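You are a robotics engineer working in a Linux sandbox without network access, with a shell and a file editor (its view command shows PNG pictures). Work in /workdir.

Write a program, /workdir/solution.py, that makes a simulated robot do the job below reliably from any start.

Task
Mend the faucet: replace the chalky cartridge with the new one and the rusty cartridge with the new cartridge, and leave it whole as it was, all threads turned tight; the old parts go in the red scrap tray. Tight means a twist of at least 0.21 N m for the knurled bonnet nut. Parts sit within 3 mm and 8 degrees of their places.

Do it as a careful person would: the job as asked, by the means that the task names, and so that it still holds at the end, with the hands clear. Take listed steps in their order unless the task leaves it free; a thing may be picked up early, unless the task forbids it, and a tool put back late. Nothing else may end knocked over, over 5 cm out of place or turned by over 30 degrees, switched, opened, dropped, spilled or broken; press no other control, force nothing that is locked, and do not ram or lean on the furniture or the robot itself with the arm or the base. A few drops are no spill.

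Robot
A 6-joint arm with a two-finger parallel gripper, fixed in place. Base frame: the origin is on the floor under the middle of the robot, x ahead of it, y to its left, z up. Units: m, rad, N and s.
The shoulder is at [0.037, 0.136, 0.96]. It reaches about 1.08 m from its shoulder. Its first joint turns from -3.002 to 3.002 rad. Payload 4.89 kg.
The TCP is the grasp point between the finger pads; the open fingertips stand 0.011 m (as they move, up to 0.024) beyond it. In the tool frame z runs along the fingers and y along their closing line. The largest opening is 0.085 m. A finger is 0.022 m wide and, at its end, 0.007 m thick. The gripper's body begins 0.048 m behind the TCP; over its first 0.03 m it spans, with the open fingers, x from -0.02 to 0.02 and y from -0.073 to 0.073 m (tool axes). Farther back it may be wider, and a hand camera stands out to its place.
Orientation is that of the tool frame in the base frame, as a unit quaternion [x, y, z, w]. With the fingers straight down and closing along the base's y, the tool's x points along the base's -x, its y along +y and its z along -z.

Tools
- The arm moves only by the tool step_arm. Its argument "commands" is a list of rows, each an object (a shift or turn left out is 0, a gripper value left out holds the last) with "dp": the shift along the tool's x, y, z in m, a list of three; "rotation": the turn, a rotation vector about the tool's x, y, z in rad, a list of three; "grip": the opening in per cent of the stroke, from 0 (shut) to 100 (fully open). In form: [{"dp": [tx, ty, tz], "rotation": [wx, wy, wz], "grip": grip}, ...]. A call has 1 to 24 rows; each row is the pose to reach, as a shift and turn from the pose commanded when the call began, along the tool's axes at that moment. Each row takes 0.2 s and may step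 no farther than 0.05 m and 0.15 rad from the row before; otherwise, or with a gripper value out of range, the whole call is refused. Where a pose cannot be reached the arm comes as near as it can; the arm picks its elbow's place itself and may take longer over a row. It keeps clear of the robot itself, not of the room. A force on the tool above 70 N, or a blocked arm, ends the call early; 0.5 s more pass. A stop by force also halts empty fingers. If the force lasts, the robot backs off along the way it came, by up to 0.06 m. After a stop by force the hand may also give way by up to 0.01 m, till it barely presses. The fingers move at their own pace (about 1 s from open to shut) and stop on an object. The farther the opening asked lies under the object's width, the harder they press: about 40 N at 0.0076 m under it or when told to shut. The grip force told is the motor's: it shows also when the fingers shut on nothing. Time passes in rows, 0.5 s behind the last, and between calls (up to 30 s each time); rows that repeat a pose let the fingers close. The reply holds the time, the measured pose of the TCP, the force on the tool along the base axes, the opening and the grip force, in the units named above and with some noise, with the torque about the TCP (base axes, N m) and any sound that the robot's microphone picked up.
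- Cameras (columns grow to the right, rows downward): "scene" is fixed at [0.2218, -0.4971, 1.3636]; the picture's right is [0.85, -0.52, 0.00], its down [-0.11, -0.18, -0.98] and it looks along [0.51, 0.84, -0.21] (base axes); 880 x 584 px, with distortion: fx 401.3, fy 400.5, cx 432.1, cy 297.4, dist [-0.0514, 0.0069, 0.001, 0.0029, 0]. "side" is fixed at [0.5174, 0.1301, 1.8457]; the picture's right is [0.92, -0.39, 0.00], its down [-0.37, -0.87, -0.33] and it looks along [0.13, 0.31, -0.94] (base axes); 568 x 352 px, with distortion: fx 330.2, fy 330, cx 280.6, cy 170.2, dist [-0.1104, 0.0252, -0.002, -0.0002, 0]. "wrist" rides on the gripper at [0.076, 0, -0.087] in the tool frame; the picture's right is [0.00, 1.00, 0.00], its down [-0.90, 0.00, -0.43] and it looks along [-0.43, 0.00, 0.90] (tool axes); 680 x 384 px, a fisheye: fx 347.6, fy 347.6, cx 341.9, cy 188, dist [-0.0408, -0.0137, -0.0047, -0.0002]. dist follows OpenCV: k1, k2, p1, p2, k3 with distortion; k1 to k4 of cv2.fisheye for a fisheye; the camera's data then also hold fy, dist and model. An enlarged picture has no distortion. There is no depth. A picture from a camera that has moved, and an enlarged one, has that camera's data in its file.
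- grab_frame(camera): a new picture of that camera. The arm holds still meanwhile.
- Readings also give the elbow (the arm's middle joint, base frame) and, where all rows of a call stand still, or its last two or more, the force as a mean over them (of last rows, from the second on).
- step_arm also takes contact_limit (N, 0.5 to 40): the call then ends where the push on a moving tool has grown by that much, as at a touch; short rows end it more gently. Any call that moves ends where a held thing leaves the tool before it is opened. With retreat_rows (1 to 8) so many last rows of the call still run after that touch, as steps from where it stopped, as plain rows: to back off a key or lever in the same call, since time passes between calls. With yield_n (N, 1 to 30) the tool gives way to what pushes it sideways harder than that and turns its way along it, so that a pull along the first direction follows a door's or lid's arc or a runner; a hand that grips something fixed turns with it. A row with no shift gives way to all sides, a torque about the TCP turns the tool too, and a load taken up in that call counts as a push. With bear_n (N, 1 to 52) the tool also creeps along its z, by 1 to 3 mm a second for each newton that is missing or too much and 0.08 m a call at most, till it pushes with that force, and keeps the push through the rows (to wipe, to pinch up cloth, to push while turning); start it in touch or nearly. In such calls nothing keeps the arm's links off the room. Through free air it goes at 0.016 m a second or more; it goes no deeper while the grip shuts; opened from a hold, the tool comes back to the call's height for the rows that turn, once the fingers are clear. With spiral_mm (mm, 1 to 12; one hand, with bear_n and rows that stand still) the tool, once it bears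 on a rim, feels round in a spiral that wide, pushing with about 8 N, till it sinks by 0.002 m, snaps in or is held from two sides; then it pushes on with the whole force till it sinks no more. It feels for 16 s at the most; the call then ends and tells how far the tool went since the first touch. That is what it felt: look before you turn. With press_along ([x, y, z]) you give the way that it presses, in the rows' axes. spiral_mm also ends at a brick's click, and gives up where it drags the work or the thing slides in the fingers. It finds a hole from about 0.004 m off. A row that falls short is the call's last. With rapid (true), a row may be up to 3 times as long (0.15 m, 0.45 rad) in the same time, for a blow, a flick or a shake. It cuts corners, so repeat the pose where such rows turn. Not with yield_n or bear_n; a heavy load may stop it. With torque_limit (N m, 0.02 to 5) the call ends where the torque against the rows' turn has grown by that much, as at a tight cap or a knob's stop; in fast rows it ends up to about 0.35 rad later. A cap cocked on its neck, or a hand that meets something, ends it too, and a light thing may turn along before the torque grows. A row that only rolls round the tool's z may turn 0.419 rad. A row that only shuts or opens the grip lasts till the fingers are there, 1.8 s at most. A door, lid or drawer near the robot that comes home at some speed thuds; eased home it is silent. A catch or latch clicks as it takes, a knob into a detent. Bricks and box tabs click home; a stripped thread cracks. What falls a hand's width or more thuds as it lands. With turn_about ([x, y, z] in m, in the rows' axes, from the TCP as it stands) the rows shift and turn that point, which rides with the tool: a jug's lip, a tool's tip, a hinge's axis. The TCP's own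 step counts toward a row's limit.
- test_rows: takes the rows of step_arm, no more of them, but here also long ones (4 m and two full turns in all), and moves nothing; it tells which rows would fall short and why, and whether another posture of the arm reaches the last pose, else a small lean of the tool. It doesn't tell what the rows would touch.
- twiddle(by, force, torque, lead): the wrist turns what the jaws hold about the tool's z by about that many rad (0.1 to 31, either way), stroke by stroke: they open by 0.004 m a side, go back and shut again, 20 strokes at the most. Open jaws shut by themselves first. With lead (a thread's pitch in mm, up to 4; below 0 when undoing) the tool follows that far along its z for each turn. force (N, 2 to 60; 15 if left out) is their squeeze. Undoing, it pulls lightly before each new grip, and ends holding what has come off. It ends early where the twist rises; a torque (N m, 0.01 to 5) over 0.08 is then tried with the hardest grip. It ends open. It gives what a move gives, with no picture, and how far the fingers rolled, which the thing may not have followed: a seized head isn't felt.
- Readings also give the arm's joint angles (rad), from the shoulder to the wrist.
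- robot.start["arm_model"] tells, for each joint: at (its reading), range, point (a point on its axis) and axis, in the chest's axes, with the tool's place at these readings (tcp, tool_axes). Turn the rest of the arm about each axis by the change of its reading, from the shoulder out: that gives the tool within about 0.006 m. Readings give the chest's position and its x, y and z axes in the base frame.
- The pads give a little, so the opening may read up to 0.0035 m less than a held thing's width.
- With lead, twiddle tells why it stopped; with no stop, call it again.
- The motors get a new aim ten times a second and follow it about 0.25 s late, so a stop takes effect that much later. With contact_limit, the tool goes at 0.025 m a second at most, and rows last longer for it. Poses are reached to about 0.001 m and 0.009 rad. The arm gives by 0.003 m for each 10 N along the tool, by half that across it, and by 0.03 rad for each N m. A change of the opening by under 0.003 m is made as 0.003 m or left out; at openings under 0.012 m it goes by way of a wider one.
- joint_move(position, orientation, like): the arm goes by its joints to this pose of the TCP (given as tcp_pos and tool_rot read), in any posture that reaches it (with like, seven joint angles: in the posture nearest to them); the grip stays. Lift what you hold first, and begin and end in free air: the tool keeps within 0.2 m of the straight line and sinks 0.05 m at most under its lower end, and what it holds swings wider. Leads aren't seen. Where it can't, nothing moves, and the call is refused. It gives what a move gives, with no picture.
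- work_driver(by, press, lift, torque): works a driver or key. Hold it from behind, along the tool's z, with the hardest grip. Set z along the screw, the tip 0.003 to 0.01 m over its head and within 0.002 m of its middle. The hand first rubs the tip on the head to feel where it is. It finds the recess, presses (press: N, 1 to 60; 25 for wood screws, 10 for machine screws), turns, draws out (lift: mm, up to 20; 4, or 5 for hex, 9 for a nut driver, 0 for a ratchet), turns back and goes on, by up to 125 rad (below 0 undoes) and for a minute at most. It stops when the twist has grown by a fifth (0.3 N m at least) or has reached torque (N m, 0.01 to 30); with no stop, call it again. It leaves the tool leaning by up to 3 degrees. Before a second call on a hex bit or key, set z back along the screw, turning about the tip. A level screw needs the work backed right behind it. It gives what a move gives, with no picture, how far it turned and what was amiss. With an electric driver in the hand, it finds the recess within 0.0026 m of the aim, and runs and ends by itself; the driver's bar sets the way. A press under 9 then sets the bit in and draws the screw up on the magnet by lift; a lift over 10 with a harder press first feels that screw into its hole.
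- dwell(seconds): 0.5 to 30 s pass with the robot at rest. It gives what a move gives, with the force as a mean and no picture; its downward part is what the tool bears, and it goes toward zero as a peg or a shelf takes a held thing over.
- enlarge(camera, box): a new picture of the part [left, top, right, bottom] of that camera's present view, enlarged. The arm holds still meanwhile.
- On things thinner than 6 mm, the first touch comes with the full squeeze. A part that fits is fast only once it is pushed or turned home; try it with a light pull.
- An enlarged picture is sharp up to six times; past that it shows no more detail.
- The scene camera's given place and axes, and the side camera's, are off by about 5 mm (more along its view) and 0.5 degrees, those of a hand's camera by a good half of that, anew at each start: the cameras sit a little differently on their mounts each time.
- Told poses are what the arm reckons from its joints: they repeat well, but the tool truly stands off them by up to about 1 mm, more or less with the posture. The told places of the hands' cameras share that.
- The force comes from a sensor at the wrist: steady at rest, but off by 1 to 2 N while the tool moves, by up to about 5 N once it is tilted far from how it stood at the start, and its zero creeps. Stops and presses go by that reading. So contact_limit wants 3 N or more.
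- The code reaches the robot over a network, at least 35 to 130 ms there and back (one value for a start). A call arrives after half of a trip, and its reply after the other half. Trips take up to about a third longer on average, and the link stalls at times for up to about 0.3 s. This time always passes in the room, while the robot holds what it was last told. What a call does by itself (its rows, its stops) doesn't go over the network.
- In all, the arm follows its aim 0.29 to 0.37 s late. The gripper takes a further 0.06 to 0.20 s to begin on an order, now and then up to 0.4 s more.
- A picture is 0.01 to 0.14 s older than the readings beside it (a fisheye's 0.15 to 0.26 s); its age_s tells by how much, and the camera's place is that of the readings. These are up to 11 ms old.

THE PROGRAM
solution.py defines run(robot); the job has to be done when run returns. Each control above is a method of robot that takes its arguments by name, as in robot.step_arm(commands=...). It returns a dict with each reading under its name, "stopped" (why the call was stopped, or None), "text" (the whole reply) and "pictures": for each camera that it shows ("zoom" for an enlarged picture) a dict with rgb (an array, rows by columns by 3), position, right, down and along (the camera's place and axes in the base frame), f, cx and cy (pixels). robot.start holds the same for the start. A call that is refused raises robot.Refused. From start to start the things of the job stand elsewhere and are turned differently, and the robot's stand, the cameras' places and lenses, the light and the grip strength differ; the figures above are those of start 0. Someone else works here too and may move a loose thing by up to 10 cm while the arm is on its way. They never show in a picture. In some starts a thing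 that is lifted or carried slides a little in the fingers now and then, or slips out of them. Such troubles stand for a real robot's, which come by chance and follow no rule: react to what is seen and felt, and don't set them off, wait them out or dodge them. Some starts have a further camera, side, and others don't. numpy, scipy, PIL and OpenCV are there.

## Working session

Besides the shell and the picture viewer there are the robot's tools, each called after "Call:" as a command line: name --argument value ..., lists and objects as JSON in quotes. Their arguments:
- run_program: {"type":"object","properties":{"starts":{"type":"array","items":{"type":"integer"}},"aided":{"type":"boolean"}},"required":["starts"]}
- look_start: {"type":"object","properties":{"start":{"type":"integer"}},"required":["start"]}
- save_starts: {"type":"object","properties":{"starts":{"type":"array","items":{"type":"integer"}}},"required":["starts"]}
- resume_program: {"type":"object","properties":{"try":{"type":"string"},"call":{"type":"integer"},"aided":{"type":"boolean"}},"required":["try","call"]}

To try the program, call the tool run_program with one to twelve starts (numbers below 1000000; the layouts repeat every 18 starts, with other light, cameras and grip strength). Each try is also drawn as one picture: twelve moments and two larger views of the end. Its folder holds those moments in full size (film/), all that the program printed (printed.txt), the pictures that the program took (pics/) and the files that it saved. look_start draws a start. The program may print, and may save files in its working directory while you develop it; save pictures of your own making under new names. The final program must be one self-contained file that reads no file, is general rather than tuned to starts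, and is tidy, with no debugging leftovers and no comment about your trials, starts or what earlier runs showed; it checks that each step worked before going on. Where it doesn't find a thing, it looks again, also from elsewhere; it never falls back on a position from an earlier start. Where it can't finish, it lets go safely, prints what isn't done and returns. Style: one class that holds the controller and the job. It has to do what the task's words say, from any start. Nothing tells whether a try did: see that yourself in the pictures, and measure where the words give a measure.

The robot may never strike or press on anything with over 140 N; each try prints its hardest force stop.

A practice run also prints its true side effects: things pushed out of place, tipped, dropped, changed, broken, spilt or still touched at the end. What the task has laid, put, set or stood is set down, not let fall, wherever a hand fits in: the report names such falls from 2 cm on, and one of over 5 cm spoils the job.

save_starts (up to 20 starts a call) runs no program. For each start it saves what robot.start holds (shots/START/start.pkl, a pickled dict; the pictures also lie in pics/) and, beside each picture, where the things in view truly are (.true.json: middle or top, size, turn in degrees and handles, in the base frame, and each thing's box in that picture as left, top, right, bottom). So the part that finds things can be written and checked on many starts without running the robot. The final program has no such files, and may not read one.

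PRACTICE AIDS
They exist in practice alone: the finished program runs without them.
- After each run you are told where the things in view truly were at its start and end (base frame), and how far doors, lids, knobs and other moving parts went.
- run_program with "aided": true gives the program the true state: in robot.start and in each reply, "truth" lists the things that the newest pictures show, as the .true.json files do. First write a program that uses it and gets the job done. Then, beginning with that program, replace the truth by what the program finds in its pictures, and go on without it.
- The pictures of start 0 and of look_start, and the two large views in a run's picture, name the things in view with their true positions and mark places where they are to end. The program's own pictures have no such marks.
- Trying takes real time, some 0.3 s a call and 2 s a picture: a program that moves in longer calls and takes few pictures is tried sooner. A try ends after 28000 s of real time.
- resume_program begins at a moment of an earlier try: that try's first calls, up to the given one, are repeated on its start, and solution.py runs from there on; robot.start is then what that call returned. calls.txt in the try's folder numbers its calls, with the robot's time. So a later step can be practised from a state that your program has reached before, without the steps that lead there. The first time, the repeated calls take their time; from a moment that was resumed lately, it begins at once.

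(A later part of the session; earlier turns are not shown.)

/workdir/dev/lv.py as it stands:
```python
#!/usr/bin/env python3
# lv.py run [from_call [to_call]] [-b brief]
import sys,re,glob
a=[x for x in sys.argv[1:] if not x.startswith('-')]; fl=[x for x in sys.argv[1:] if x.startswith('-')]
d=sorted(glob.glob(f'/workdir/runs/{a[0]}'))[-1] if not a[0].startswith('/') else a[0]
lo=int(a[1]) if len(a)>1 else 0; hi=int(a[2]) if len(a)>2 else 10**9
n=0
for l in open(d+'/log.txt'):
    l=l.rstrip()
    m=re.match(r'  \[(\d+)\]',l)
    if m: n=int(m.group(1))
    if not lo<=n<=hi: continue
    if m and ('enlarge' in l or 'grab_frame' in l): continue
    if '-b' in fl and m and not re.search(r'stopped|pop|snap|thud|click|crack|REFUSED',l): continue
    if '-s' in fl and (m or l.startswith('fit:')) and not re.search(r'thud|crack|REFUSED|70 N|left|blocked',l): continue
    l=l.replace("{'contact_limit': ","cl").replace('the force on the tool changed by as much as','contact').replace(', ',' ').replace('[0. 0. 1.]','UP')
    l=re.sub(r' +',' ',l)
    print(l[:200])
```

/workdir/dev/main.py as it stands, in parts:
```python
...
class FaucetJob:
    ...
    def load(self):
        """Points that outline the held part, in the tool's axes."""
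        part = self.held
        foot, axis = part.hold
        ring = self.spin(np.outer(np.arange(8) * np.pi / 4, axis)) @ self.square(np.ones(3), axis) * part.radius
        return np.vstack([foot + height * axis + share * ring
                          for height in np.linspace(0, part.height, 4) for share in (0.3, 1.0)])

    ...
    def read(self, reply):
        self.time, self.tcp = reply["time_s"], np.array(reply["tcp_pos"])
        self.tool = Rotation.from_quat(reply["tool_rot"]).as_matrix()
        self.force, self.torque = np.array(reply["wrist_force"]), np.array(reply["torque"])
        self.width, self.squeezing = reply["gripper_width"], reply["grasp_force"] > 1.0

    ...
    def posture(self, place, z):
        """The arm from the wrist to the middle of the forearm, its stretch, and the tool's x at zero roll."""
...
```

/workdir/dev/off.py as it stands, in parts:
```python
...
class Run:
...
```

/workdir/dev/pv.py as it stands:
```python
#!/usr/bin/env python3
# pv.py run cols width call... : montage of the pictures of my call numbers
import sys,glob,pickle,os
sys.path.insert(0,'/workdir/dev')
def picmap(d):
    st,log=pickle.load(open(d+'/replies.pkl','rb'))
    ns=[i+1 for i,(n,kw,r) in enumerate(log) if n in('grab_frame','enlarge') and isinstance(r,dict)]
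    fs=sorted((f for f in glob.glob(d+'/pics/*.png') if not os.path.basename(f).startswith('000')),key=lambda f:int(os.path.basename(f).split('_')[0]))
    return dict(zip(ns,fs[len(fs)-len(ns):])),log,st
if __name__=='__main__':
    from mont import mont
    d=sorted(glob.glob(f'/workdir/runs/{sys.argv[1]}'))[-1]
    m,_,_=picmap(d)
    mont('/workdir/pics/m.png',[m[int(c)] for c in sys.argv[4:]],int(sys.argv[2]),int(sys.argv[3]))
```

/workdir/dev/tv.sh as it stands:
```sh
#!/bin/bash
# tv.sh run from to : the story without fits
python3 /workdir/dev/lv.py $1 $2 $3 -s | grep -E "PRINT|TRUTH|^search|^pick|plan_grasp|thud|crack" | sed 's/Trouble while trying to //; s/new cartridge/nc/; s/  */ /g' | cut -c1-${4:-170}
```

Call:
run_program --starts '[504,601,602,603,604,605,606,607,608,609]' --aided true

```text
start 504: the program ran to its end; ended at 1401 s after 708 calls; force stops 0; side effects: none; picture: runs/030_start504/film.png
truly, at the start (base frame, m): demonstration faucet middle [0.655, 0.356, 0.849], turned -64.0 degrees; new cartridge middle [0.394, 0.588, 0.804], turned 143.0 degrees; new cartridge middle [0.437, 0.688, 0.772], turned 40.0 degrees; hot handle middle [0.61, 0.448, 0.86], turned -64.0 degrees; cold handle middle [0.7, 0.265, 0.86], turned -64.0 degrees; scrap top [0.902, 0.147, 0.764], turned -73.0 degrees
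truly, at the end (base frame, m): demonstration faucet middle [0.655, 0.357, 0.849], turned -64.0 degrees; new cartridge middle [0.61, 0.449, 0.856], turned 113.0 degrees; new cartridge middle [0.699, 0.265, 0.856], turned 44.0 degrees; hot handle middle [0.61, 0.448, 0.86], turned -64.0 degrees; cold handle middle [0.7, 0.265, 0.86], turned -63.0 degrees; chalky cartridge middle [0.891, 0.157, 0.796], turned -94.0 degrees; rusty cartridge middle [0.899, 0.101, 0.796], turned -79.0 degrees; scrap top [0.902, 0.147, 0.764], turned -73.0 degrees
truly, parts that move: desk sign back leaf turns from -20 (shut) to 0 (open) degrees: 0 at the start, 0 to 0 on the way, 0 at the end; kit box lid flap turns from 90 (shut) to 0 (open) degrees: -0 at the start, -0 to -0 on the way, -0 at the end; kit box left lid wing turns from 90 (shut) to 0 (open) degrees: 0 at the start, 0 to 0 on the way, 0 at the end; kit box lid turns from 90 (shut) to 0 (open) degrees: -0 at the start, -0 to -0 on the way, -0 at the end
[323] put on the hot handle: the fingers met something
[708] The faucet is mended.

start 601: the program ran to its end; ended at 1539 s after 760 calls; force stops 0; side effects: none; picture: runs/030_start601/film.png
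truly, at the start (base frame, m): demonstration faucet middle [0.335, 0.614, 0.849], turned -46.0 degrees; new cartridge middle [0.106, 0.93, 0.772], turned 13.0 degrees; new cartridge middle [0.101, 0.756, 0.772], turned 134.0 degrees; hot handle middle [0.265, 0.688, 0.86], turned -46.0 degrees; cold handle middle [0.405, 0.54, 0.86], turned -46.0 degrees; scrap top [0.538, 0.377, 0.764], turned -29.0 degrees
truly, at the end (base frame, m): demonstration faucet middle [0.334, 0.615, 0.849], turned -46.0 degrees; new cartridge middle [0.264, 0.689, 0.856], turned 47.0 degrees; new cartridge middle [0.405, 0.541, 0.856], turned 103.0 degrees; hot handle middle [0.264, 0.688, 0.86], turned -46.0 degrees; cold handle middle [0.405, 0.541, 0.86], turned -46.0 degrees; chalky cartridge middle [0.51, 0.378, 0.796], turned -77.0 degrees; rusty cartridge middle [0.567, 0.343, 0.796], turned -76.0 degrees; scrap top [0.538, 0.377, 0.764], turned -29.0 degrees; red scrap tray middle [0.538, 0.377, 0.772], turned -29.0 degrees; grey tailpiece middle [0.813, 0.403, 0.82], turned 135.0 degrees; grey union nut middle [0.813, 0.403, 0.801], turned -45.0 degrees; grey pipe union middle [0.813, 0.403, 0.782], turned -45.0 degrees; blue parts tray middle [0.629, 0.594, 0.77], turned -43.0 degrees; spare tailpiece o-ring middle [0.873, 0.329, 0.791], turned -45.0 degrees; spare tailpiece middle [0.873, 0.329, 0.776], turned -45.0 degrees
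truly, parts that move: desk sign back leaf turns from -20 (shut) to 0 (open) degrees: 0 at the start, 0 to 0 on the way, 0 at the end; kit box left lid wing turns from 90 (shut) to 0 (open) degrees: 0 at the start, 0 to 0 on the way, 0 at the end; kit box left back ear turns from 90 (shut) to 0 (open) degrees: -0 at the start, -0 to -0 on the way, -0 at the end; kit box left side turns from 90 (shut) to 0 (open) degrees: -0 at the start, -0 to -0 on the way, -0 at the end; kit box lid flap turns from 90 (shut) to 0 (open) degrees: -0 at the start, -0 to -0 on the way, -0 at the end; kit box left front ear turns from 90 (shut) to 0 (open) degrees: -0 at the start, -0 to -0 on the way, -0 at the end
[82] INJECTED drop hot handle [0.274 0.726 0.96 ]
[416] INJECTED drop cold handle [0.414 0.558 0.96 ]
[602] INJECTED drop cold nut [0.45  0.549 0.928]
[760] The faucet is mended.

start 602: the program ran to its end; ended at 1663 s after 809 calls; force stops 0; side effects: none; picture: runs/030_start602/film.png
truly, at the start (base frame, m): demonstration faucet middle [0.657, 0.375, 0.849], turned -47.0 degrees; new cartridge middle [0.469, 0.575, 0.804], turned 20.0 degrees; new cartridge middle [0.399, 0.505, 0.772], turned 157.0 degrees; hot handle middle [0.587, 0.449, 0.86], turned -47.0 degrees; cold handle middle [0.727, 0.3, 0.86], turned -47.0 degrees; scrap top [0.897, 0.142, 0.764], turned -73.0 degrees
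truly, at the end (base frame, m): demonstration faucet middle [0.656, 0.374, 0.849], turned -47.0 degrees; new cartridge middle [0.586, 0.449, 0.856], turned 35.0 degrees; new cartridge middle [0.726, 0.3, 0.856], turned -101.0 degrees; hot handle middle [0.587, 0.449, 0.86], turned -46.0 degrees; cold handle middle [0.726, 0.3, 0.86], turned -46.0 degrees; chalky cartridge middle [0.877, 0.163, 0.796], turned -77.0 degrees; rusty cartridge middle [0.885, 0.107, 0.796], turned -59.0 degrees; scrap top [0.897, 0.142, 0.764], turned -73.0 degrees
truly, parts that move: desk sign back leaf turns from -20 (shut) to 0 (open) degrees: 0 at the start, 0 to 0 on the way, 0 at the end; kit box left back ear turns from 90 (shut) to 0 (open) degrees: -0 at the start, -0 to -0 on the way, -0 at the end; kit box left side turns from 90 (shut) to 0 (open) degrees: -0 at the start, -0 to -0 on the way, -0 at the end; kit box left front ear turns from 90 (shut) to 0 (open) degrees: -0 at the start, -0 to -0 on the way, -0 at the end; white ball valve handle turns from 90 (shut) to 0 (open) degrees: 0 at the start, 0 to 0 on the way, 0 at the end
[80] INJECTED drop hot handle [0.596 0.593 0.891]
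[200] INJECTED drop new cartridge [0.469 0.575 0.892]
[426] INJECTED drop cold handle [0.741 0.382 0.933]
[530] INJECTED drop rusty cartridge [0.848 0.158 0.892]
[809] The faucet is mended.

start 603: the program ran to its end; ended at 1492 s after 803 calls; force stops 0; side effects: none; picture: runs/030_start603/film.png
truly, at the start (base frame, m): demonstration faucet middle [0.339, 0.659, 0.849], turned -54.0 degrees; new cartridge middle [0.2, 0.877, 0.804], turned -27.0 degrees; new cartridge middle [0.065, 0.939, 0.772], turned -109.0 degrees; hot handle middle [0.278, 0.741, 0.86], turned -54.0 degrees; cold handle middle [0.4, 0.577, 0.86], turned -54.0 degrees; scrap top [0.541, 0.464, 0.764], turned -70.0 degrees; red scrap tray middle [0.541, 0.464, 0.772], turned -70.0 degrees
truly, at the end (base frame, m): demonstration faucet middle [0.339, 0.659, 0.849], turned -54.0 degrees; new cartridge middle [0.278, 0.741, 0.856], turned -58.0 degrees; new cartridge middle [0.399, 0.577, 0.856], turned -81.0 degrees; hot handle middle [0.278, 0.741, 0.86], turned -54.0 degrees; cold handle middle [0.399, 0.577, 0.86], turned -52.0 degrees; chalky cartridge middle [0.543, 0.429, 0.796], turned -84.0 degrees; rusty cartridge middle [0.528, 0.485, 0.796], turned -69.0 degrees; scrap top [0.541, 0.462, 0.764], turned -70.0 degrees
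truly, parts that move: kit box left lid wing turns from 90 (shut) to 0 (open) degrees: 0 at the start, 0 to 0 on the way, 0 at the end; kit box left back ear turns from 90 (shut) to 0 (open) degrees: -0 at the start, -0 to -0 on the way, -0 at the end; kit box lid flap turns from 90 (shut) to 0 (open) degrees: -0 at the start, -0 to -0 on the way, -0 at the end; kit box left side turns from 90 (shut) to 0 (open) degrees: -0 at the start, -0 to -0 on the way, -0 at the end; desk sign back leaf turns from -20 (shut) to 0 (open) degrees: 0 at the start, 0 to 0 on the way, 0 at the end; kit box left front ear turns from 90 (shut) to 0 (open) degrees: -0 at the start, -0 to -0 on the way, -0 at the end
[79] INJECTED drop hot handle [0.345 0.761 0.947]
[169] INJECTED drop hot nut [0.299 0.803 0.915]
[535] INJECTED drop new cartridge [0.503 0.543 0.899]
[704] INJECTED drop cold handle [0.442 0.694 0.929]
[803] The faucet is mended.

start 604: the program ran to its end; ended at 3045 s after 1800 calls; force stops 0; side effects: fc new hot on the floor; picture: runs/030_start604/film.png
truly, at the start (base frame, m): demonstration faucet middle [0.423, 0.596, 0.849], turned -41.0 degrees; new cartridge middle [0.187, 0.919, 0.772], turned 42.0 degrees; new cartridge middle [0.205, 0.777, 0.792], turned -35.0 degrees; hot handle middle [0.347, 0.663, 0.86], turned -41.0 degrees; cold handle middle [0.5, 0.529, 0.86], turned -41.0 degrees; scrap top [0.663, 0.396, 0.764], turned -17.0 degrees; plywood cartridge holder middle [0.245, 0.814, 0.772], turned -48.0 degrees
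truly, at the end (base frame, m): demonstration faucet middle [0.423, 0.596, 0.849], turned -41.0 degrees; new cartridge middle [-0.058, 1.075, 0.012], turned -151.0 degrees; new cartridge middle [0.347, 0.663, 0.856], turned -5.0 degrees; hot handle middle [0.346, 0.663, 0.86], turned -41.0 degrees; knurled bonnet nut middle [0.568, 0.548, 0.828], turned -124.0 degrees; cold handle middle [0.548, 0.634, 0.782], turned -39.0 degrees; chalky cartridge middle [0.635, 0.393, 0.796], turned -71.0 degrees; rusty cartridge middle [0.699, 0.368, 0.796], turned -56.0 degrees; scrap top [0.663, 0.396, 0.764], turned -17.0 degrees; blue parts tray middle [0.7, 0.594, 0.77], turned -43.0 degrees; red scrap tray middle [0.663, 0.396, 0.772], turned -17.0 degrees; wooden dowel middle [0.813, 0.636, 0.764], turned -39.0 degrees; grey tailpiece middle [0.884, 0.403, 0.82], turned 135.0 degrees; grey union nut middle [0.884, 0.403, 0.801], turned -45.0 degrees; grey pipe union middle [0.884, 0.403, 0.782], turned -45.0 degrees; white ball valve handle middle [1.004, 0.467, 0.819], turned to 0.0 degrees (shut 90.0, open 0.0)
truly, parts that move: desk sign back leaf turns from -20 (shut) to 0 (open) degrees: 0 at the start, 0 to 0 on the way, 0 at the end; kit box left lid wing turns from 90 (shut) to 0 (open) degrees: 0 at the start, 0 to 0 on the way, 0 at the end; kit box left back ear turns from 90 (shut) to 0 (open) degrees: -0 at the start, -0 to -0 on the way, -0 at the end; kit box left side turns from 90 (shut) to 0 (open) degrees: -0 at the start, -0 to -0 on the way, -0 at the end; kit box lid flap turns from 90 (shut) to 0 (open) degrees: -0 at the start, -0 to -0 on the way, -0 at the end; kit box left front ear turns from 90 (shut) to 0 (open) degrees: -0 at the start, -0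 to -0 on the way, -0 at the end; white ball valve handle turns from 90 (shut) to 0 (open) degrees: 0 at the start, 0 to 0 on the way, 0 at the end
[80] INJECTED drop hot handle [0.363 0.73  0.947]
[167] INJECTED drop hot nut [0.303 0.636 0.899]
[394] INJECTED drop cold handle [0.536 0.619 0.918]
[511] INJECTED drop new cartridge [0.218 0.916 0.866]
[637] fit the new cold cartridge: cannot find the new cartridge
[1801] call limit

start 605: the program ran to its end; ended at 1453 s after 720 calls; force stops 0; side effects: none; picture: runs/030_start605/film.png
truly, at the start (base frame, m): demonstration faucet middle [0.332, 0.592, 0.849], turned -37.0 degrees; new cartridge middle [0.119, 0.856, 0.804], turned 75.0 degrees; new cartridge middle [0.221, 0.8, 0.804], turned -10.0 degrees; hot handle middle [0.25, 0.652, 0.86], turned -37.0 degrees; cold handle middle [0.414, 0.531, 0.86], turned -37.0 degrees; scrap top [0.556, 0.393, 0.764], turned -23.0 degrees; red scrap tray middle [0.556, 0.393, 0.772], turned -23.0 degrees
truly, at the end (base frame, m): demonstration faucet middle [0.332, 0.591, 0.849], turned -37.0 degrees; new cartridge middle [0.413, 0.53, 0.856], turned 45.0 degrees; new cartridge middle [0.25, 0.652, 0.856], turned 20.0 degrees; hot handle middle [0.25, 0.652, 0.86], turned -37.0 degrees; cold handle middle [0.413, 0.529, 0.86], turned -37.0 degrees; chalky cartridge middle [0.529, 0.392, 0.796], turned -66.0 degrees; rusty cartridge middle [0.588, 0.363, 0.796], turned -51.0 degrees; scrap top [0.556, 0.393, 0.764], turned -23.0 degrees; red scrap tray middle [0.556, 0.393, 0.772], turned -23.0 degrees; grey tailpiece middle [0.813, 0.403, 0.82], turned 135.0 degrees; grey union nut middle [0.813, 0.403, 0.801], turned -45.0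 degrees; grey pipe union middle [0.813, 0.403, 0.782], turned -45.0 degrees; blue parts tray middle [0.633, 0.594, 0.77], turned -43.0 degrees; spare tailpiece o-ring middle [0.873, 0.329, 0.791], turned -45.0 degrees; spare tailpiece middle [0.873, 0.329, 0.776], turned -45.0 degrees; wooden dowel middle [0.742, 0.636, 0.764], turned -39.0 degrees
truly, parts that move: desk sign back leaf turns from -20 (shut) to 0 (open) degrees: 0 at the start, 0 to 0 on the way, 0 at the end
[78] INJECTED drop hot handle [0.282 0.676 0.961]
[412] INJECTED drop cold handle [0.454 0.671 0.89 ]
[720] The faucet is mended.

start 606: the program ran to its end; ended at 588 s after 311 calls; force stops 0; side effects: none; picture: runs/030_start606/film.png
truly, at the start (base frame, m): demonstration faucet middle [0.404, 0.553, 0.849], turned -49.0 degrees; new cartridge middle [0.284, 0.818, 0.804], turned -83.0 degrees; new cartridge middle [0.231, 0.761, 0.804], turned -9.0 degrees; hot handle middle [0.337, 0.63, 0.86], turned -49.0 degrees; cold handle middle [0.471, 0.476, 0.86], turned -49.0 degrees; scrap top [0.634, 0.317, 0.764], turned -50.0 degrees; plywood cartridge holder middle [0.264, 0.786, 0.772], turned -34.0 degrees
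truly, at the end (base frame, m): demonstration faucet middle [0.404, 0.553, 0.849], turned -49.0 degrees; new cartridge middle [0.284, 0.649, 0.852], turned -154.0 degrees; new cartridge middle [0.231, 0.761, 0.804], turned -9.0 degrees; knurled bonnet nut middle [0.371, 0.678, 0.828], turned -116.0 degrees; hot handle middle [0.484, 0.696, 0.795], turned -49.0 degrees; cold handle middle [0.471, 0.476, 0.86], turned -49.0 degrees; chalky cartridge middle [0.616, 0.321, 0.796], turned -79.0 degrees; scrap top [0.634, 0.317, 0.764], turned -50.0 degrees; plywood cartridge holder middle [0.264, 0.786, 0.772], turned -34.0 degrees; outlet tailpiece middle [0.541, 0.79, 0.791], turned -159.0 degrees; outlet union nut middle [0.534, 0.808, 0.791], turned 21.0 degrees; clear check valve middle [0.512, 0.865, 0.791], turned 21.0 degrees; inlet union nut middle [0.49, 0.922, 0.791], turned -159.0 degrees; inlet tailpiece middle [0.483, 0.939, 0.791], turned 21.0 degrees
truly, parts that move: desk sign back leaf turns from -20 (shut) to 0 (open) degrees: 0 at the start, 0 to 0 on the way, 0 at the end
 while recovering: the arm was stopped (stopped in row 1: the arm was blocked (arm near the robot's body); the commanded pose is now the measured one)
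[294] Trouble while recovering: the arm was stopped (stopped in row 2: the arm was blocked (arm near the robot's body); the commanded pose is now the measured one)
[295] Trouble while recovering: the arm was stopped (stopped in row 1: the arm was blocked (arm near the robot's body); the commanded pose is now the measured one)
[297] fit the new hot cartridge: the arm was stopped (stopped in row 1: the arm was blocked (arm near the robot's body); the commanded pose is now the measured one)
[298] Trouble while recovering: the arm was stopped (stopped in row 1: the arm was blocked (arm near the robot's body); the commanded pose is now the measured one)
[300] fit the new hot cartridge: the arm was stopped (stopped in row 1: the arm was blocked (arm near the robot's body); the commanded pose is now the measured one)
[301] Trouble while recovering: the arm was stopped (stopped in row 1: the arm was blocked (arm near the robot's body); the commanded pose is now the measured one)
[303] Trouble while recovering: the arm was stopped (stopped in row 2: the arm was blocked (arm near the robot's body); the commanded pose is now the measured one)
[304] Trouble while recovering: the arm was stopped (stopped in row 1: the arm was blocked (arm near the robot's body); the commanded pose is now the measured one)
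[306] fit the new hot cartridge: the arm was stopped (stopped in row 2: the arm was blocked (arm near the robot's body); the commanded pose is now the measured one)
[307] Trouble while recovering: the arm was stopped (stopped in row 1: the arm was blocked (arm near the robot's body); the commanded pose is now the measured one)
[309] fit the new hot cartridge: the arm was stopped (stopped in row 2: the arm was blocked (arm near the robot's body); the commanded pose is now the measured one)
[310] Trouble while recovering: the arm was stopped (stopped in row 1: the arm was blocked (arm near the robot's body); the commanded pose is now the measured one)
[311] Not done: fit the new hot cartridge; put on and tighten the hot nut; put on the hot handle; take off the cold handle; take off the cold nut; put the rusty cartridge in the scrap tray; fit the new cold cartridge; put on and tighten the cold nut; put on the cold handle; make sure that the chalky cartridge is in the tray; make sure that the rusty cartridge is in the tray

start 607: the program ran to its end; ended at 1654 s after 813 calls; force stops 0; side effects: none; picture: runs/030_start607/film.png
truly, at the start (base frame, m): demonstration faucet middle [0.453, 0.587, 0.849], turned -50.0 degrees; new cartridge middle [0.255, 0.784, 0.804], turned 61.0 degrees; new cartridge middle [0.225, 0.73, 0.804], turned -41.0 degrees; hot handle middle [0.388, 0.665, 0.86], turned -50.0 degrees; cold handle middle [0.518, 0.508, 0.86], turned -50.0 degrees; scrap top [0.652, 0.32, 0.764], turned -43.0 degrees
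truly, at the end (base frame, m): demonstration faucet middle [0.452, 0.586, 0.849], turned -50.0 degrees; new cartridge middle [0.518, 0.508, 0.856], turned 29.0 degrees; new cartridge middle [0.387, 0.665, 0.856], turned 79.0 degrees; hot handle middle [0.387, 0.665, 0.86], turned -51.0 degrees; cold handle middle [0.518, 0.508, 0.86], turned -50.0 degrees; chalky cartridge middle [0.625, 0.327, 0.796], turned -80.0 degrees; rusty cartridge middle [0.669, 0.275, 0.796], turned -81.0 degrees; scrap top [0.652, 0.32, 0.764], turned -43.0 degrees
truly, parts that move: desk sign back leaf turns from -20 (shut) to 0 (open) degrees: 0 at the start, 0 to 0 on the way, 0 at the end
[78] INJECTED drop hot handle [0.391 0.683 0.961]
[207] INJECTED drop new cartridge [0.339 0.69  0.921]
[318] INJECTED drop hot nut [0.359 0.654 0.929]
[502] INJECTED drop cold handle [0.592 0.663 0.875]
[813] The faucet is mended.

start 608: the program ran to its end; ended at 1456 s after 748 calls; force stops 0; side effects: none; picture: runs/030_start608/film.png
truly, at the start (base frame, m): demonstration faucet middle [0.74, -0.202, 0.849], turned -93.0 degrees; new cartridge middle [0.679, 0.09, 0.804], turned -156.0 degrees; new cartridge middle [0.741, 0.06, 0.804], turned 125.0 degrees; hot handle middle [0.746, -0.101, 0.86], turned -93.0 degrees; cold handle middle [0.735, -0.304, 0.86], turned -93.0 degrees; scrap top [0.731, -0.493, 0.764], turned -85.0 degrees; plywood cartridge holder middle [0.698, 0.065, 0.772], turned -114.0 degrees
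truly, at the end (base frame, m): demonstration faucet middle [0.74, -0.202, 0.849], turned -93.0 degrees; new cartridge middle [0.746, -0.101, 0.856], turned -169.0 degrees; new cartridge middle [0.735, -0.304, 0.856], turned 95.0 degrees; hot handle middle [0.746, -0.1, 0.86], turned -93.0 degrees; cold handle middle [0.735, -0.304, 0.86], turned -92.0 degrees; chalky cartridge middle [0.715, -0.47, 0.776], turned -173.0 degrees; rusty cartridge middle [0.708, -0.546, 0.796], turned -108.0 degrees; scrap top [0.731, -0.493, 0.764], turned -85.0 degrees
truly, parts that move: desk sign back leaf turns from -20 (shut) to 0 (open) degrees: 0 at the start, 0 to 0 on the way, 0 at the end
[78] INJECTED drop hot handle [ 0.815 -0.035  0.922]
[157] INJECTED drop hot nut [ 0.717 -0.059  0.913]
[192] INJECTED drop chalky cartridge [ 0.828 -0.174  0.905]
[445] INJECTED drop cold handle [ 0.814 -0.281  0.933]
[748] The faucet is mended.

start 609: the program ran to its end; ended at 1441 s after 736 calls; force stops 0; side effects: none; picture: runs/030_start609/film.png
truly, at the start (base frame, m): demonstration faucet middle [0.384, 0.676, 0.849], turned -49.0 degrees; new cartridge middle [0.177, 0.908, 0.804], turned 47.0 degrees; new cartridge middle [0.127, 0.905, 0.804], turned 135.0 degrees; hot handle middle [0.317, 0.753, 0.86], turned -49.0 degrees; cold handle middle [0.45, 0.598, 0.86], turned -49.0 degrees; scrap top [0.563, 0.44, 0.764], turned -36.0 degrees; red scrap tray middle [0.563, 0.44, 0.772], turned -36.0 degrees
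truly, at the end (base frame, m): demonstration faucet middle [0.383, 0.675, 0.849], turned -49.0 degrees; new cartridge middle [0.317, 0.752, 0.856], turned 32.0 degrees; new cartridge middle [0.45, 0.598, 0.856], turned 129.0 degrees; hot handle middle [0.317, 0.752, 0.86], turned -49.0 degrees; cold handle middle [0.45, 0.598, 0.86], turned -48.0 degrees; chalky cartridge middle [0.536, 0.443, 0.796], turned -79.0 degrees; rusty cartridge middle [0.59, 0.432, 0.776], turned -66.0 degrees; scrap top [0.564, 0.439, 0.764], turned -36.0 degrees
truly, parts that move: desk sign back leaf turns from -20 (shut) to 0 (open) degrees: 0 at the start, 0 to 0 on the way, 0 at the end; kit box left back ear turns from 90 (shut) to 0 (open) degrees: -0 at the start, -0 to -0 on the way, -0 at the end; kit box left lid wing turns from 90 (shut) to 0 (open) degrees: 0 at the start, 0 to 0 on the way, 0 at the end; kit box left side turns from 90 (shut) to 0 (open) degrees: -0 at the start, -0 to -0 on the way, -0 at the end; kit box left front ear turns from 90 (shut) to 0 (open) degrees: -0 at the start, -0 to -0 on the way, -0 at the end; white ball valve handle turns from 90 (shut) to 0 (open) degrees: 0 at the start, 0 to 0 on the way, 0 at the end
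[76] INJECTED drop hot handle [0.48  0.803 0.876]
[368] INJECTED drop cold handle [0.477 0.691 0.925]
[462] INJECTED drop rusty cartridge [0.588 0.403 0.876]
[491] put the rusty cartridge in the scrap tray: the fingers met something
[736] The faucet is mended.
```

```bash
cd /workdir/dev; head -12 ../runs/030_start606/printed.txt | cut -c1-200; ./tv.sh 030_start606 150 270 220 | head -30; python3 - <<'EOF'
import pickle
st,log=pickle.load(open('/workdir/runs/030_start606/replies.pkl','rb'))
k=[i for i,(n,kw,r) in enumerate(log) if isinstance(r,dict) and r.get('stopped') and 'body' in r['stopped']][0]
for i in range(k-5,k+4):
    n,kw,r=log[i]; print(i+1,n,len(kw.get('commands',[])),r.get('tcp_pos'),r.get('tool_rot'),r.get('joint angles'),r.get('elbow'),(r.get('stopped') or '')[:60])
print(log[k][2]['text'][:700])
EOF
```

```text
[139] INJECTED drop hot nut [0.371 0.682 0.918]
[197] INJECTED drop new cartridge [0.314 0.728 0.893]
[264] fit the new hot cartridge: the arm was stopped (stopped in row 1: the arm was blocked (arm near the robot's body); the commanded pose is now the measured one)
[265] Trouble while recovering: the arm was stopped (stopped in row 1: the arm was blocked (arm near the robot's body); the commanded pose is now the measured one)
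[267] Trouble while recovering: the arm was stopped (stopped in row 2: the arm was blocked (arm near the robot's body); the commanded pose is now the measured one)
[268] Trouble while recovering: the arm was stopped (stopped in row 1: the arm was blocked (arm near the robot's body); the commanded pose is now the measured one)
[270] fit the new hot cartridge: the arm was stopped (stopped in row 1: the arm was blocked (arm near the robot's body); the commanded pose is now the measured one)
[271] Trouble while recovering: the arm was stopped (stopped in row 1: the arm was blocked (arm near the robot's body); the commanded pose is now the measured one)
[273] fit the new hot cartridge: the arm was stopped (stopped in row 1: the arm was blocked (arm near the robot's body); the commanded pose is now the measured one)
[274] Trouble while recovering: the arm was stopped (stopped in row 1: the arm was blocked (arm near the robot's body); the commanded pose is now the measured one)
[276] Trouble while recovering: the arm was stopped (stopped in row 2: the arm was blocked (arm near the robot's body); the commanded pose is now the measured one)
[277] Trouble while recovering: the arm was stopped (stopped in row 1: the arm was blocked (arm near the robot's body); the commanded pose is now the measured one)
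plan_grasp: hot nut [0.3699 0.6788 0.8481] z[-0.0001 -0.0001 -1. ] y[-0.8312 0.556 0. ] w0.033 useful True cost 0.00
plan_grasp: hot nut [0.3698 0.6788 0.8481] z[-0.0001 -0.0001 -1. ] y[-0.8312 0.556 0. ] w0.033 useful True cost 0.00
plan_grasp: chalky cartridge [0.3359 0.6305 0.8838] z[-0. -0.0001 -1. ] y[-0.9468 0.3219 0. ] w0.0137 useful True cost 0.00
pick chalky cartridge [0.3359 0.6305 0.8254] UP
TRUTH chalky cartridge [0.606 0.379 0.864] yaw -76.0 tilt 0
TRUTH chalky cartridge [0.615 0.32 0.836] yaw -78.0 tilt 0
plan_grasp: nc [0.2846 0.8178 0.8341] z[-0. -0.0001 -1. ] y[-0.9467 0.3221 0. ] w0.0137 useful True cost 0.30
plan_grasp: nc [0.2829 0.8174 0.8341] z[-0. -0.0001 -1. ] y[-0.9467 0.3221 0. ] w0.0137 useful True cost 0.30
pick nc [0.2829 0.8174 0.7757] UP
TRUTH nc [0.362 0.739 0.783] yaw -115.0 tilt 64
TRUTH nc [0.231 0.761 0.804] yaw -9.0 tilt 0
TRUTH nc [0.372 0.746 0.772] yaw -71.0 tilt 85
PRINT INJECTED drop nc [0.314 0.728 0.893]
PRINT fit the new hot cartridge: the nc slipped out
plan_grasp: nc [0.3359 0.6304 0.8837] z[-0. -0.0001 -1. ] y[-0.9467 0.3221 0. ] w0.0137 useful True cost 0.00
search nc [0.3359 0.6304 0.8253] UP
plan_grasp: nc [0.3848 0.7565 0.7932] z[-0.1066 -0.0737 -0.9916] y[-0.5688 0.8225 0. ] w0.0137 useful False cost 1.93
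plan_grasp: nc [0.3848 0.7565 0.7932] z[-0.1066 -0.0738 -0.9916] y[-0.5692 0.8222 0. ] w0.0137 useful False cost 1.93
pick nc [0.3448 0.7288 0.7709] [0.8197 0.5674 0.0782]
plan_grasp: nc [0.4322 0.7743 0.7924] z[-0.0001 -0. -1. ] y[-0.3381 0.9411 -0. ] w0.0137 useful False cost 1.51
plan_grasp: nc [0.433 0.7787 0.7924] z[-0.0001 -0. -1. ] y[-0.083 0.9965 0. ] w0.0137 useful False cost 1.52
plan_grasp: nc [0.4028 0.7951 0.7884] z[-0.3832 0.0692 -0.9211] y[-0.1777 -0.9841 -0. ] w0.0186 useful True cost 0.51
plan_grasp: nc [0.4029 0.7948 0.7884] z[-0.3832 0.0692 -0.9211] y[-0.1777 -0.9841 -0. ] w0.0186 useful True cost 0.51
plan_grasp: nc [0.4016 0.7938 0.7884] z[-0.3814 0.0787 -0.9211] y[-0.2021 -0.9794 -0. ] w0.0186 useful True cost 0.50
pick nc [0.3788 0.7985 0.7698] [ 0.9763 -0.2014 0.0797]
plan_grasp: nc [0.2832 0.6496 0.8792] z[-0. -0.0001 -1. ] y[-0.947 0.3212 0. ] w0.0137 useful True cost 0.00
TRUTH nc [0.285 0.649 0.895] yaw -154.0 tilt 2
TRUTH nc [0.231 0.761 0.804] yaw -9.0 tilt 0
plan_grasp: nc [0.2837 0.6492 0.8792] z[-0. -0.0001 -1. ] y[-0.947 0.3212 0. ] w0.0137 useful True cost 0.00
PRINT fit the new hot cartridge: the arm was stopped (stopped in row 1: the arm was blocked (arm near the robot's body); the commanded pose is now the measured one)
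259 step_arm 18 [0.2666, 0.6484, 0.8494] [0.854, 0.026, 0.519, -0.015] [1.37, 0.838, 0.0, 1.721, 3.016, 2.601, -2.093] [0.116, 0.311, 1.244] 
260 step_arm 23 [0.2666, 0.6482, 0.8424] [0.854, 0.026, 0.519, -0.015] [1.37, 0.852, 0.0, 1.719, 3.03, 2.601, -2.094] [0.1169, 0.3151, 1.2399] stopped in row 14: the force on the tool changed by as much 
261 step_arm 2 [0.2666, 0.6482, 0.8424] [0.854, 0.026, 0.519, -0.015] [1.37, 0.852, 0.0, 1.719, 3.03, 2.601, -2.094] [0.1169, 0.3151, 1.2399] 
262 step_arm 4 [0.2667, 0.6482, 0.8878] [0.854, 0.026, 0.519, -0.015] [1.37, 0.764, 0.0, 1.726, 2.948, 2.601, -2.094] [0.1121, 0.2901, 1.2673] 
263 step_arm 2 [0.2667, 0.6482, 0.8877] [0.854, 0.026, 0.519, -0.015] [1.37, 0.764, 0.0, 1.726, 2.95, 2.601, -2.094] [0.1121, 0.2901, 1.2673] 
264 step_arm 22 [0.2667, 0.6481, 0.8878] [0.854, 0.026, 0.519, -0.015] [1.37, 0.764, 0.0, 1.726, 2.948, 2.601, -2.094] [0.1121, 0.2901, 1.2673] stopped in row 1: the arm was blocked (arm near the robot's 
265 step_arm 4 [0.2667, 0.6482, 0.8877] [0.854, 0.026, 0.519, -0.015] [1.37, 0.764, 0.0, 1.726, 2.95, 2.601, -2.094] [0.1121, 0.2901, 1.2673] stopped in row 1: the arm was blocked (arm near the robot's 
266 step_arm 2 [0.2667, 0.6482, 0.8877] [0.854, 0.026, 0.519, -0.015] [1.37, 0.764, 0.0, 1.726, 2.95, 2.601, -2.094] [0.1121, 0.2901, 1.2673] 
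267 step_arm 24 [0.2667, 0.648, 0.8883] [0.854, 0.026, 0.519, -0.015] [1.37, 0.763, 0.0, 1.726, 2.948, 2.601, -2.094] [0.1122, 0.289, 1.2672] stopped in row 2: the arm was blocked (arm near the robot's 
time_s: 538.1
tcp_pos: [0.2667, 0.6481, 0.8878]
tool_rot: [0.854, 0.026, 0.519, -0.015]
wrist_force: [-1.1, -0.5, 2.1]
torque: [0.02, 0.1, 0.13]
gripper_width: 0.0851
grasp_force: 0.1
joint angles: [1.37, 0.764, 0.0, 1.726, 2.948, 2.601, -2.094]
elbow: [0.1121, 0.2901, 1.2673]
joints allow a turn about the tool's z of: [0.0, 0.0]
chest position: [0.0, -0.0, 0.96]
chest axes: [[1.0, 0.0, 0.0], [0.0, 1.0, 0.0], [0.0, 0.0, 1.0]]
stops so far: 1
stopped in row 1: the arm was blocked (arm near the robot's body); the commanded pose is now the measured one
```

View /workdir/runs/030_start606/film.png

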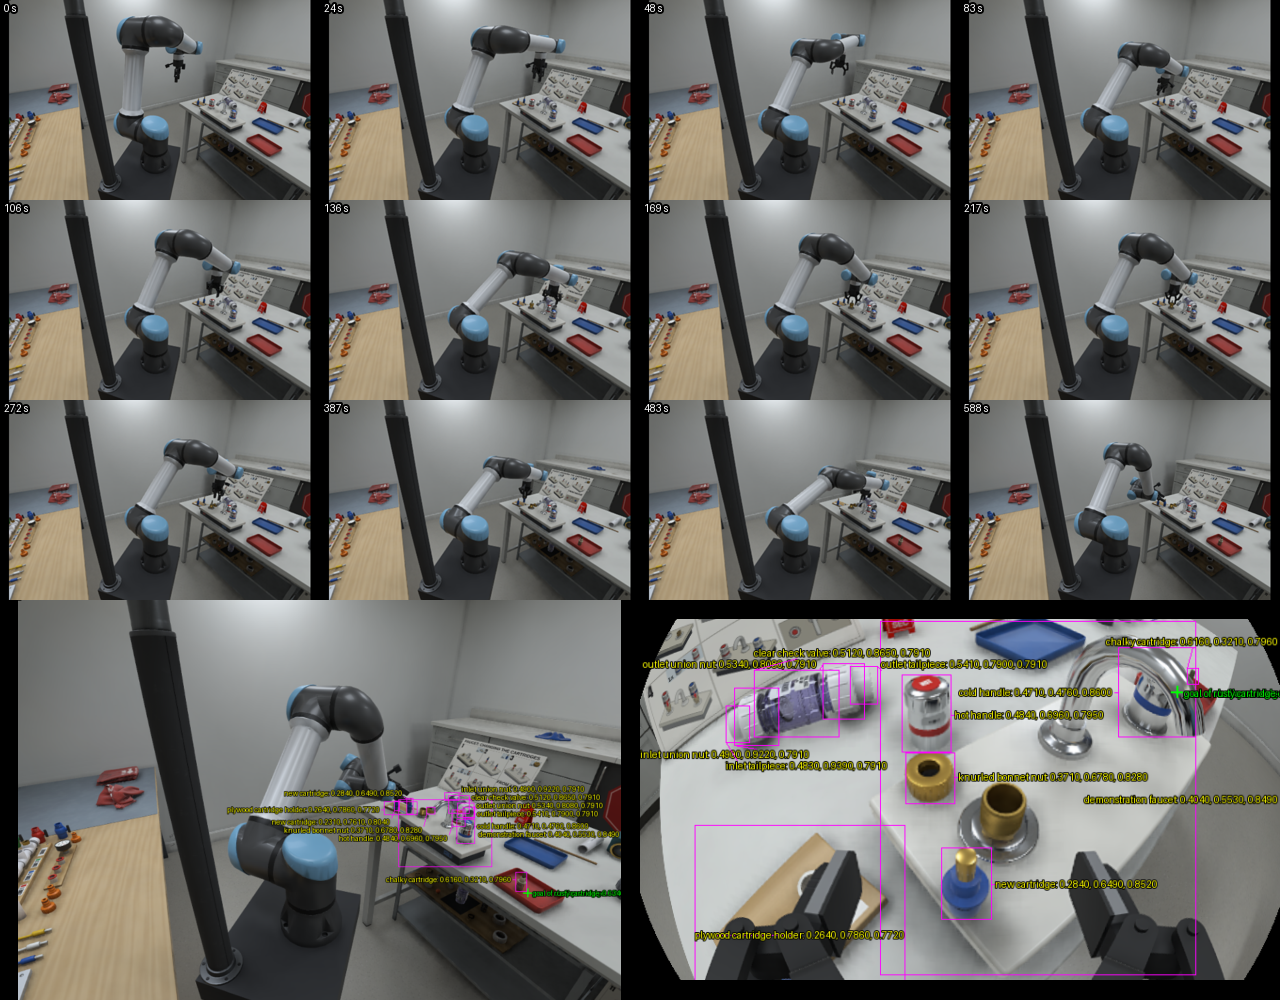

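```bash
cd /workdir/dev && cat > t9.py <<'EOF'
from off import *
from main import *
import os
r=Run('030_start606'); j=r.job
P=np.array([[0.098,0.016,-0.1],[0.098,-0.016,-0.1],[0,0.073,-0.06],[0,-0.073,-0.06],[0,0.055,0.01],[0,-0.055,0.01],[-0.055,0,-0.1],[0,0,-0.1]])
def clear(x):
    j.read(x); po=j.posture(j.tcp,j.tool[:,2]); a=po.joints[2]; b=2*po.joints[3]-a
    pts=j.tcp+P@j.tool.T; s=np.clip((pts-a)@(b-a)/((b-a)@(b-a)),0,1)
    return np.linalg.norm(pts-a-s[:,None]*(b-a),axis=1),s,po.skew,b
for n in (258,259,260,262,263): print(n,*clear(r.log[n-1][2]),r.log[n-1][2]['elbow'])
out=[]
for d in sorted(glob.glob('/workdir/runs/0[23]*_start*/replies.pkl')):
    st,log=pickle.load(open(d,'rb'))
    xs=[(i+1,x) for i,(n,kw,x) in enumerate(log[:1800]) if n=='step_arm' and isinstance(x,dict) and abs(x['joint angles'][5]-1.571)>0.6]
    if xs:
        c=[(clear(x)[0].min(),i,x['joint angles'][4:],x['gripper_width']) for i,x in xs]; out.append((min(c),d.split('/')[-2]))
for o in sorted(out)[:12]: print(o)
EOF
python3 t9.py; grep -l "robot's body" ../runs/*/printed.txt; sed -n 260,268p ../runs/030_start606/calls.txt | cut -c1-150
```

```text
258 [0.1368 0.1634 0.0767 0.2058 0.1434 0.2192 0.1445 0.1267] [0. 0. 0. 0. 0. 0. 0. 0.] 0.8580545920322775 [0.098  0.2636 1.2618] [0.1119, 0.291, 1.266]
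259 [0.1369 0.1635 0.0767 0.2058 0.1434 0.2192 0.1445 0.1267] [0. 0. 0. 0. 0. 0. 0. 0.] 0.8579111282644014 [0.0981 0.2636 1.243 ] [0.116, 0.311, 1.244]
260 [0.1369 0.1635 0.0767 0.2058 0.1434 0.2192 0.1445 0.1267] [0. 0. 0. 0. 0. 0. 0. 0.] 0.857896559072358 [0.0981 0.2635 1.2393] [0.1169, 0.3151, 1.2399]
262 [0.137  0.1636 0.0768 0.2058 0.1434 0.2192 0.1445 0.1267] [0. 0. 0. 0. 0. 0. 0. 0.] 0.8578606224380433 [0.0982 0.2635 1.263 ] [0.1121, 0.2901, 1.2673]
263 [0.137  0.1636 0.0768 0.2058 0.1434 0.2192 0.1445 0.1267] [0. 0. 0. 0. 0. 0. 0. 0.] 0.8578606224380433 [0.0982 0.2635 1.263 ] [0.1121, 0.2901, 1.2673]
((np.float64(0.03470147635274761), 363, [1.279, 2.571, -0.923], 0.0851), '021_start5')
((np.float64(0.03519945131443648), 597, [1.288, 2.555, -0.869], 0.0216), '025_start8')
((np.float64(0.04099488433167358), 350, [1.684, 2.592, -1.065], 0.0592), '030_start601')
((np.float64(0.04137039984003818), 251, [1.679, 2.499, -0.564], 0.0851), '022_start1')
((np.float64(0.04139946329533787), 235, [1.072, 2.512, -0.785], 0.014), '030_start602')
((np.float64(0.04706155934505581), 349, [1.398, 2.618, -1.138], 0.0432), '030_start504')
((np.float64(0.04781033784010301), 255, [0.887, 2.449, -0.646], 0.0187), '022_start0')
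((np.float64(0.050047311258093405), 623, [1.676, 2.641, -1.173], 0.0344), '021_start8')
((np.float64(0.05148012964969174), 279, [1.564, 2.627, -1.189], 0.0853), '030_start607')
((np.float64(0.0582534011197644), 648, [0.771, 2.314, -0.51], 0.0428), '025_start1')
((np.float64(0.059049249278727005), 386, [2.105, 2.475, -1.243], 0.0428), '025_start13')
((np.float64(0.05963405863082168), 276, [1.447, 2.393, -1.166], 0.0084), '028_start413')
../runs/030_start606/printed.txt
260 531.5 s step_arm
261 533.1 s step_arm
262 534.7 s step_arm
263 537.2 s step_arm
264 538.1 s step_arm
265 538.8 s step_arm
266 540.1 s step_arm
267 541.1 s step_arm
268 541.8 s step_arm
```

```bash
cd /workdir && cat > solution.py <<'EOF'
import numpy as np
from scipy.spatial.transform import Rotation as R
def run(robot):
    def show(t,o): print(t,o.get('tcp_pos'),o.get('gripper_width'),o.get('joint angles'),o.get('stopped'))
    T=R.from_quat(robot.start['tool_rot']).as_matrix()
    show('up',robot.step_arm(commands=[{'dp':(np.array([0,0,.02])@T).tolist()}]*2))
    o=robot.test_rows(commands=[{'dp':(np.array([0,0,.05])@T).tolist()}]); print(o['text'][:400])
    show('shut',robot.step_arm(commands=[{'grip':30}]*2))
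    show('up',robot.step_arm(commands=[{'dp':(np.array([0,0,.02])@T).tolist()}]*2))
    show('open',robot.step_arm(commands=[{'grip':100}]*2))
    show('up',robot.step_arm(commands=[{'dp':(np.array([0,0,.02])@T).tolist()}]*2))
    try:
        o=robot.joint_move(position=[0.2667,0.6481,1.05],orientation=[0,1,0,0]); show('jm',o); print(o['text'][-300:])
    except robot.Refused as e: print('refused',e)
EOF
```

```text
(no output)
```

Call:
resume_program --try "030_start606" --call 263 --aided true

```text
start 606: the program ran to its end; ended at 549 s after 7 calls; force stops 0; side effects: none; picture: runs/031_start606/film.png
truly, at the start (base frame, m): demonstration faucet middle [0.404, 0.553, 0.849], turned -49.0 degrees; new cartridge middle [0.284, 0.818, 0.804], turned -83.0 degrees; new cartridge middle [0.231, 0.761, 0.804], turned -9.0 degrees; hot handle middle [0.337, 0.63, 0.86], turned -49.0 degrees; cold handle middle [0.471, 0.476, 0.86], turned -49.0 degrees; scrap top [0.634, 0.317, 0.764], turned -50.0 degrees; plywood cartridge holder middle [0.264, 0.786, 0.772], turned -34.0 degrees
truly, at the end (base frame, m): demonstration faucet middle [0.404, 0.553, 0.849], turned -49.0 degrees; new cartridge middle [0.284, 0.649, 0.852], turned -154.0 degrees; new cartridge middle [0.231, 0.761, 0.804], turned -9.0 degrees; knurled bonnet nut middle [0.371, 0.678, 0.828], turned -116.0 degrees; hot handle middle [0.484, 0.696, 0.795], turned -49.0 degrees; cold handle middle [0.471, 0.476, 0.86], turned -49.0 degrees; chalky cartridge middle [0.616, 0.321, 0.796], turned -79.0 degrees; scrap top [0.634, 0.317, 0.764], turned -50.0 degrees; plywood cartridge holder middle [0.264, 0.786, 0.772], turned -34.0 degrees; outlet tailpiece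 middle [0.541, 0.79, 0.791], turned -159.0 degrees; outlet union nut middle [0.534, 0.808, 0.791], turned 21.0 degrees; clear check valve middle [0.512, 0.865, 0.791], turned 21.0 degrees; inlet union nut middle [0.49, 0.922, 0.791], turned -159.0 degrees; inlet tailpiece middle [0.483, 0.939, 0.791], turned 21.0 degrees
truly, parts that move: desk sign back leaf turns from -20 (shut) to 0 (open) degrees: 0 at the start, 0 to 0 on the way, 0 at the end; white ball valve handle turns from 90 (shut) to 0 (open) degrees: 0 at the start, 0 to 0 on the way, 0 at the end
up [0.2668, 0.6483, 0.8877] 0.0851 [1.37, 0.764, 0.0, 1.726, 2.95, 2.601, -2.094] stopped in row 1: the arm was blocked (arm near the robot's body); the commanded pose is now the measured one
every row is in reach
shut [0.2667, 0.6483, 0.8877] 0.0252 [1.37, 0.764, 0.0, 1.726, 2.95, 2.601, -2.094] None
up [0.267, 0.6484, 0.9076] 0.0252 [1.37, 0.726, 0.0, 1.726, 2.911, 2.601, -2.094] None
open [0.267, 0.6484, 0.9077] 0.0851 [1.37, 0.726, 0.0, 1.726, 2.911, 2.601, -2.094] None
up [0.2666, 0.6483, 0.9279] 0.0851 [1.37, 0.691, 0.0, 1.723, 2.871, 2.601, -2.094] None
jm [0.2663, 0.648, 1.0502] 0.0851 [1.065, 0.433, 0.0, 1.274, 1.707, 1.571, 1.066] None
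t_force: [0.1, 0.3, -0.2]
torque: [-0.04, 0.01, -0.01]
gripper_width: 0.0851
grasp_force: 0.0
joint angles: [1.065, 0.433, 0.0, 1.274, 1.707, 1.571, 1.066]
elbow: [0.141, 0.1599, 1.3462]
chest position: [0.0, -0.0, 0.96]
chest axes: [[1.0, 0.0, 0.0], [0.0, 1.0, 0.0], [0.0, 0.0, 1.0]]
stops so far: 1
```

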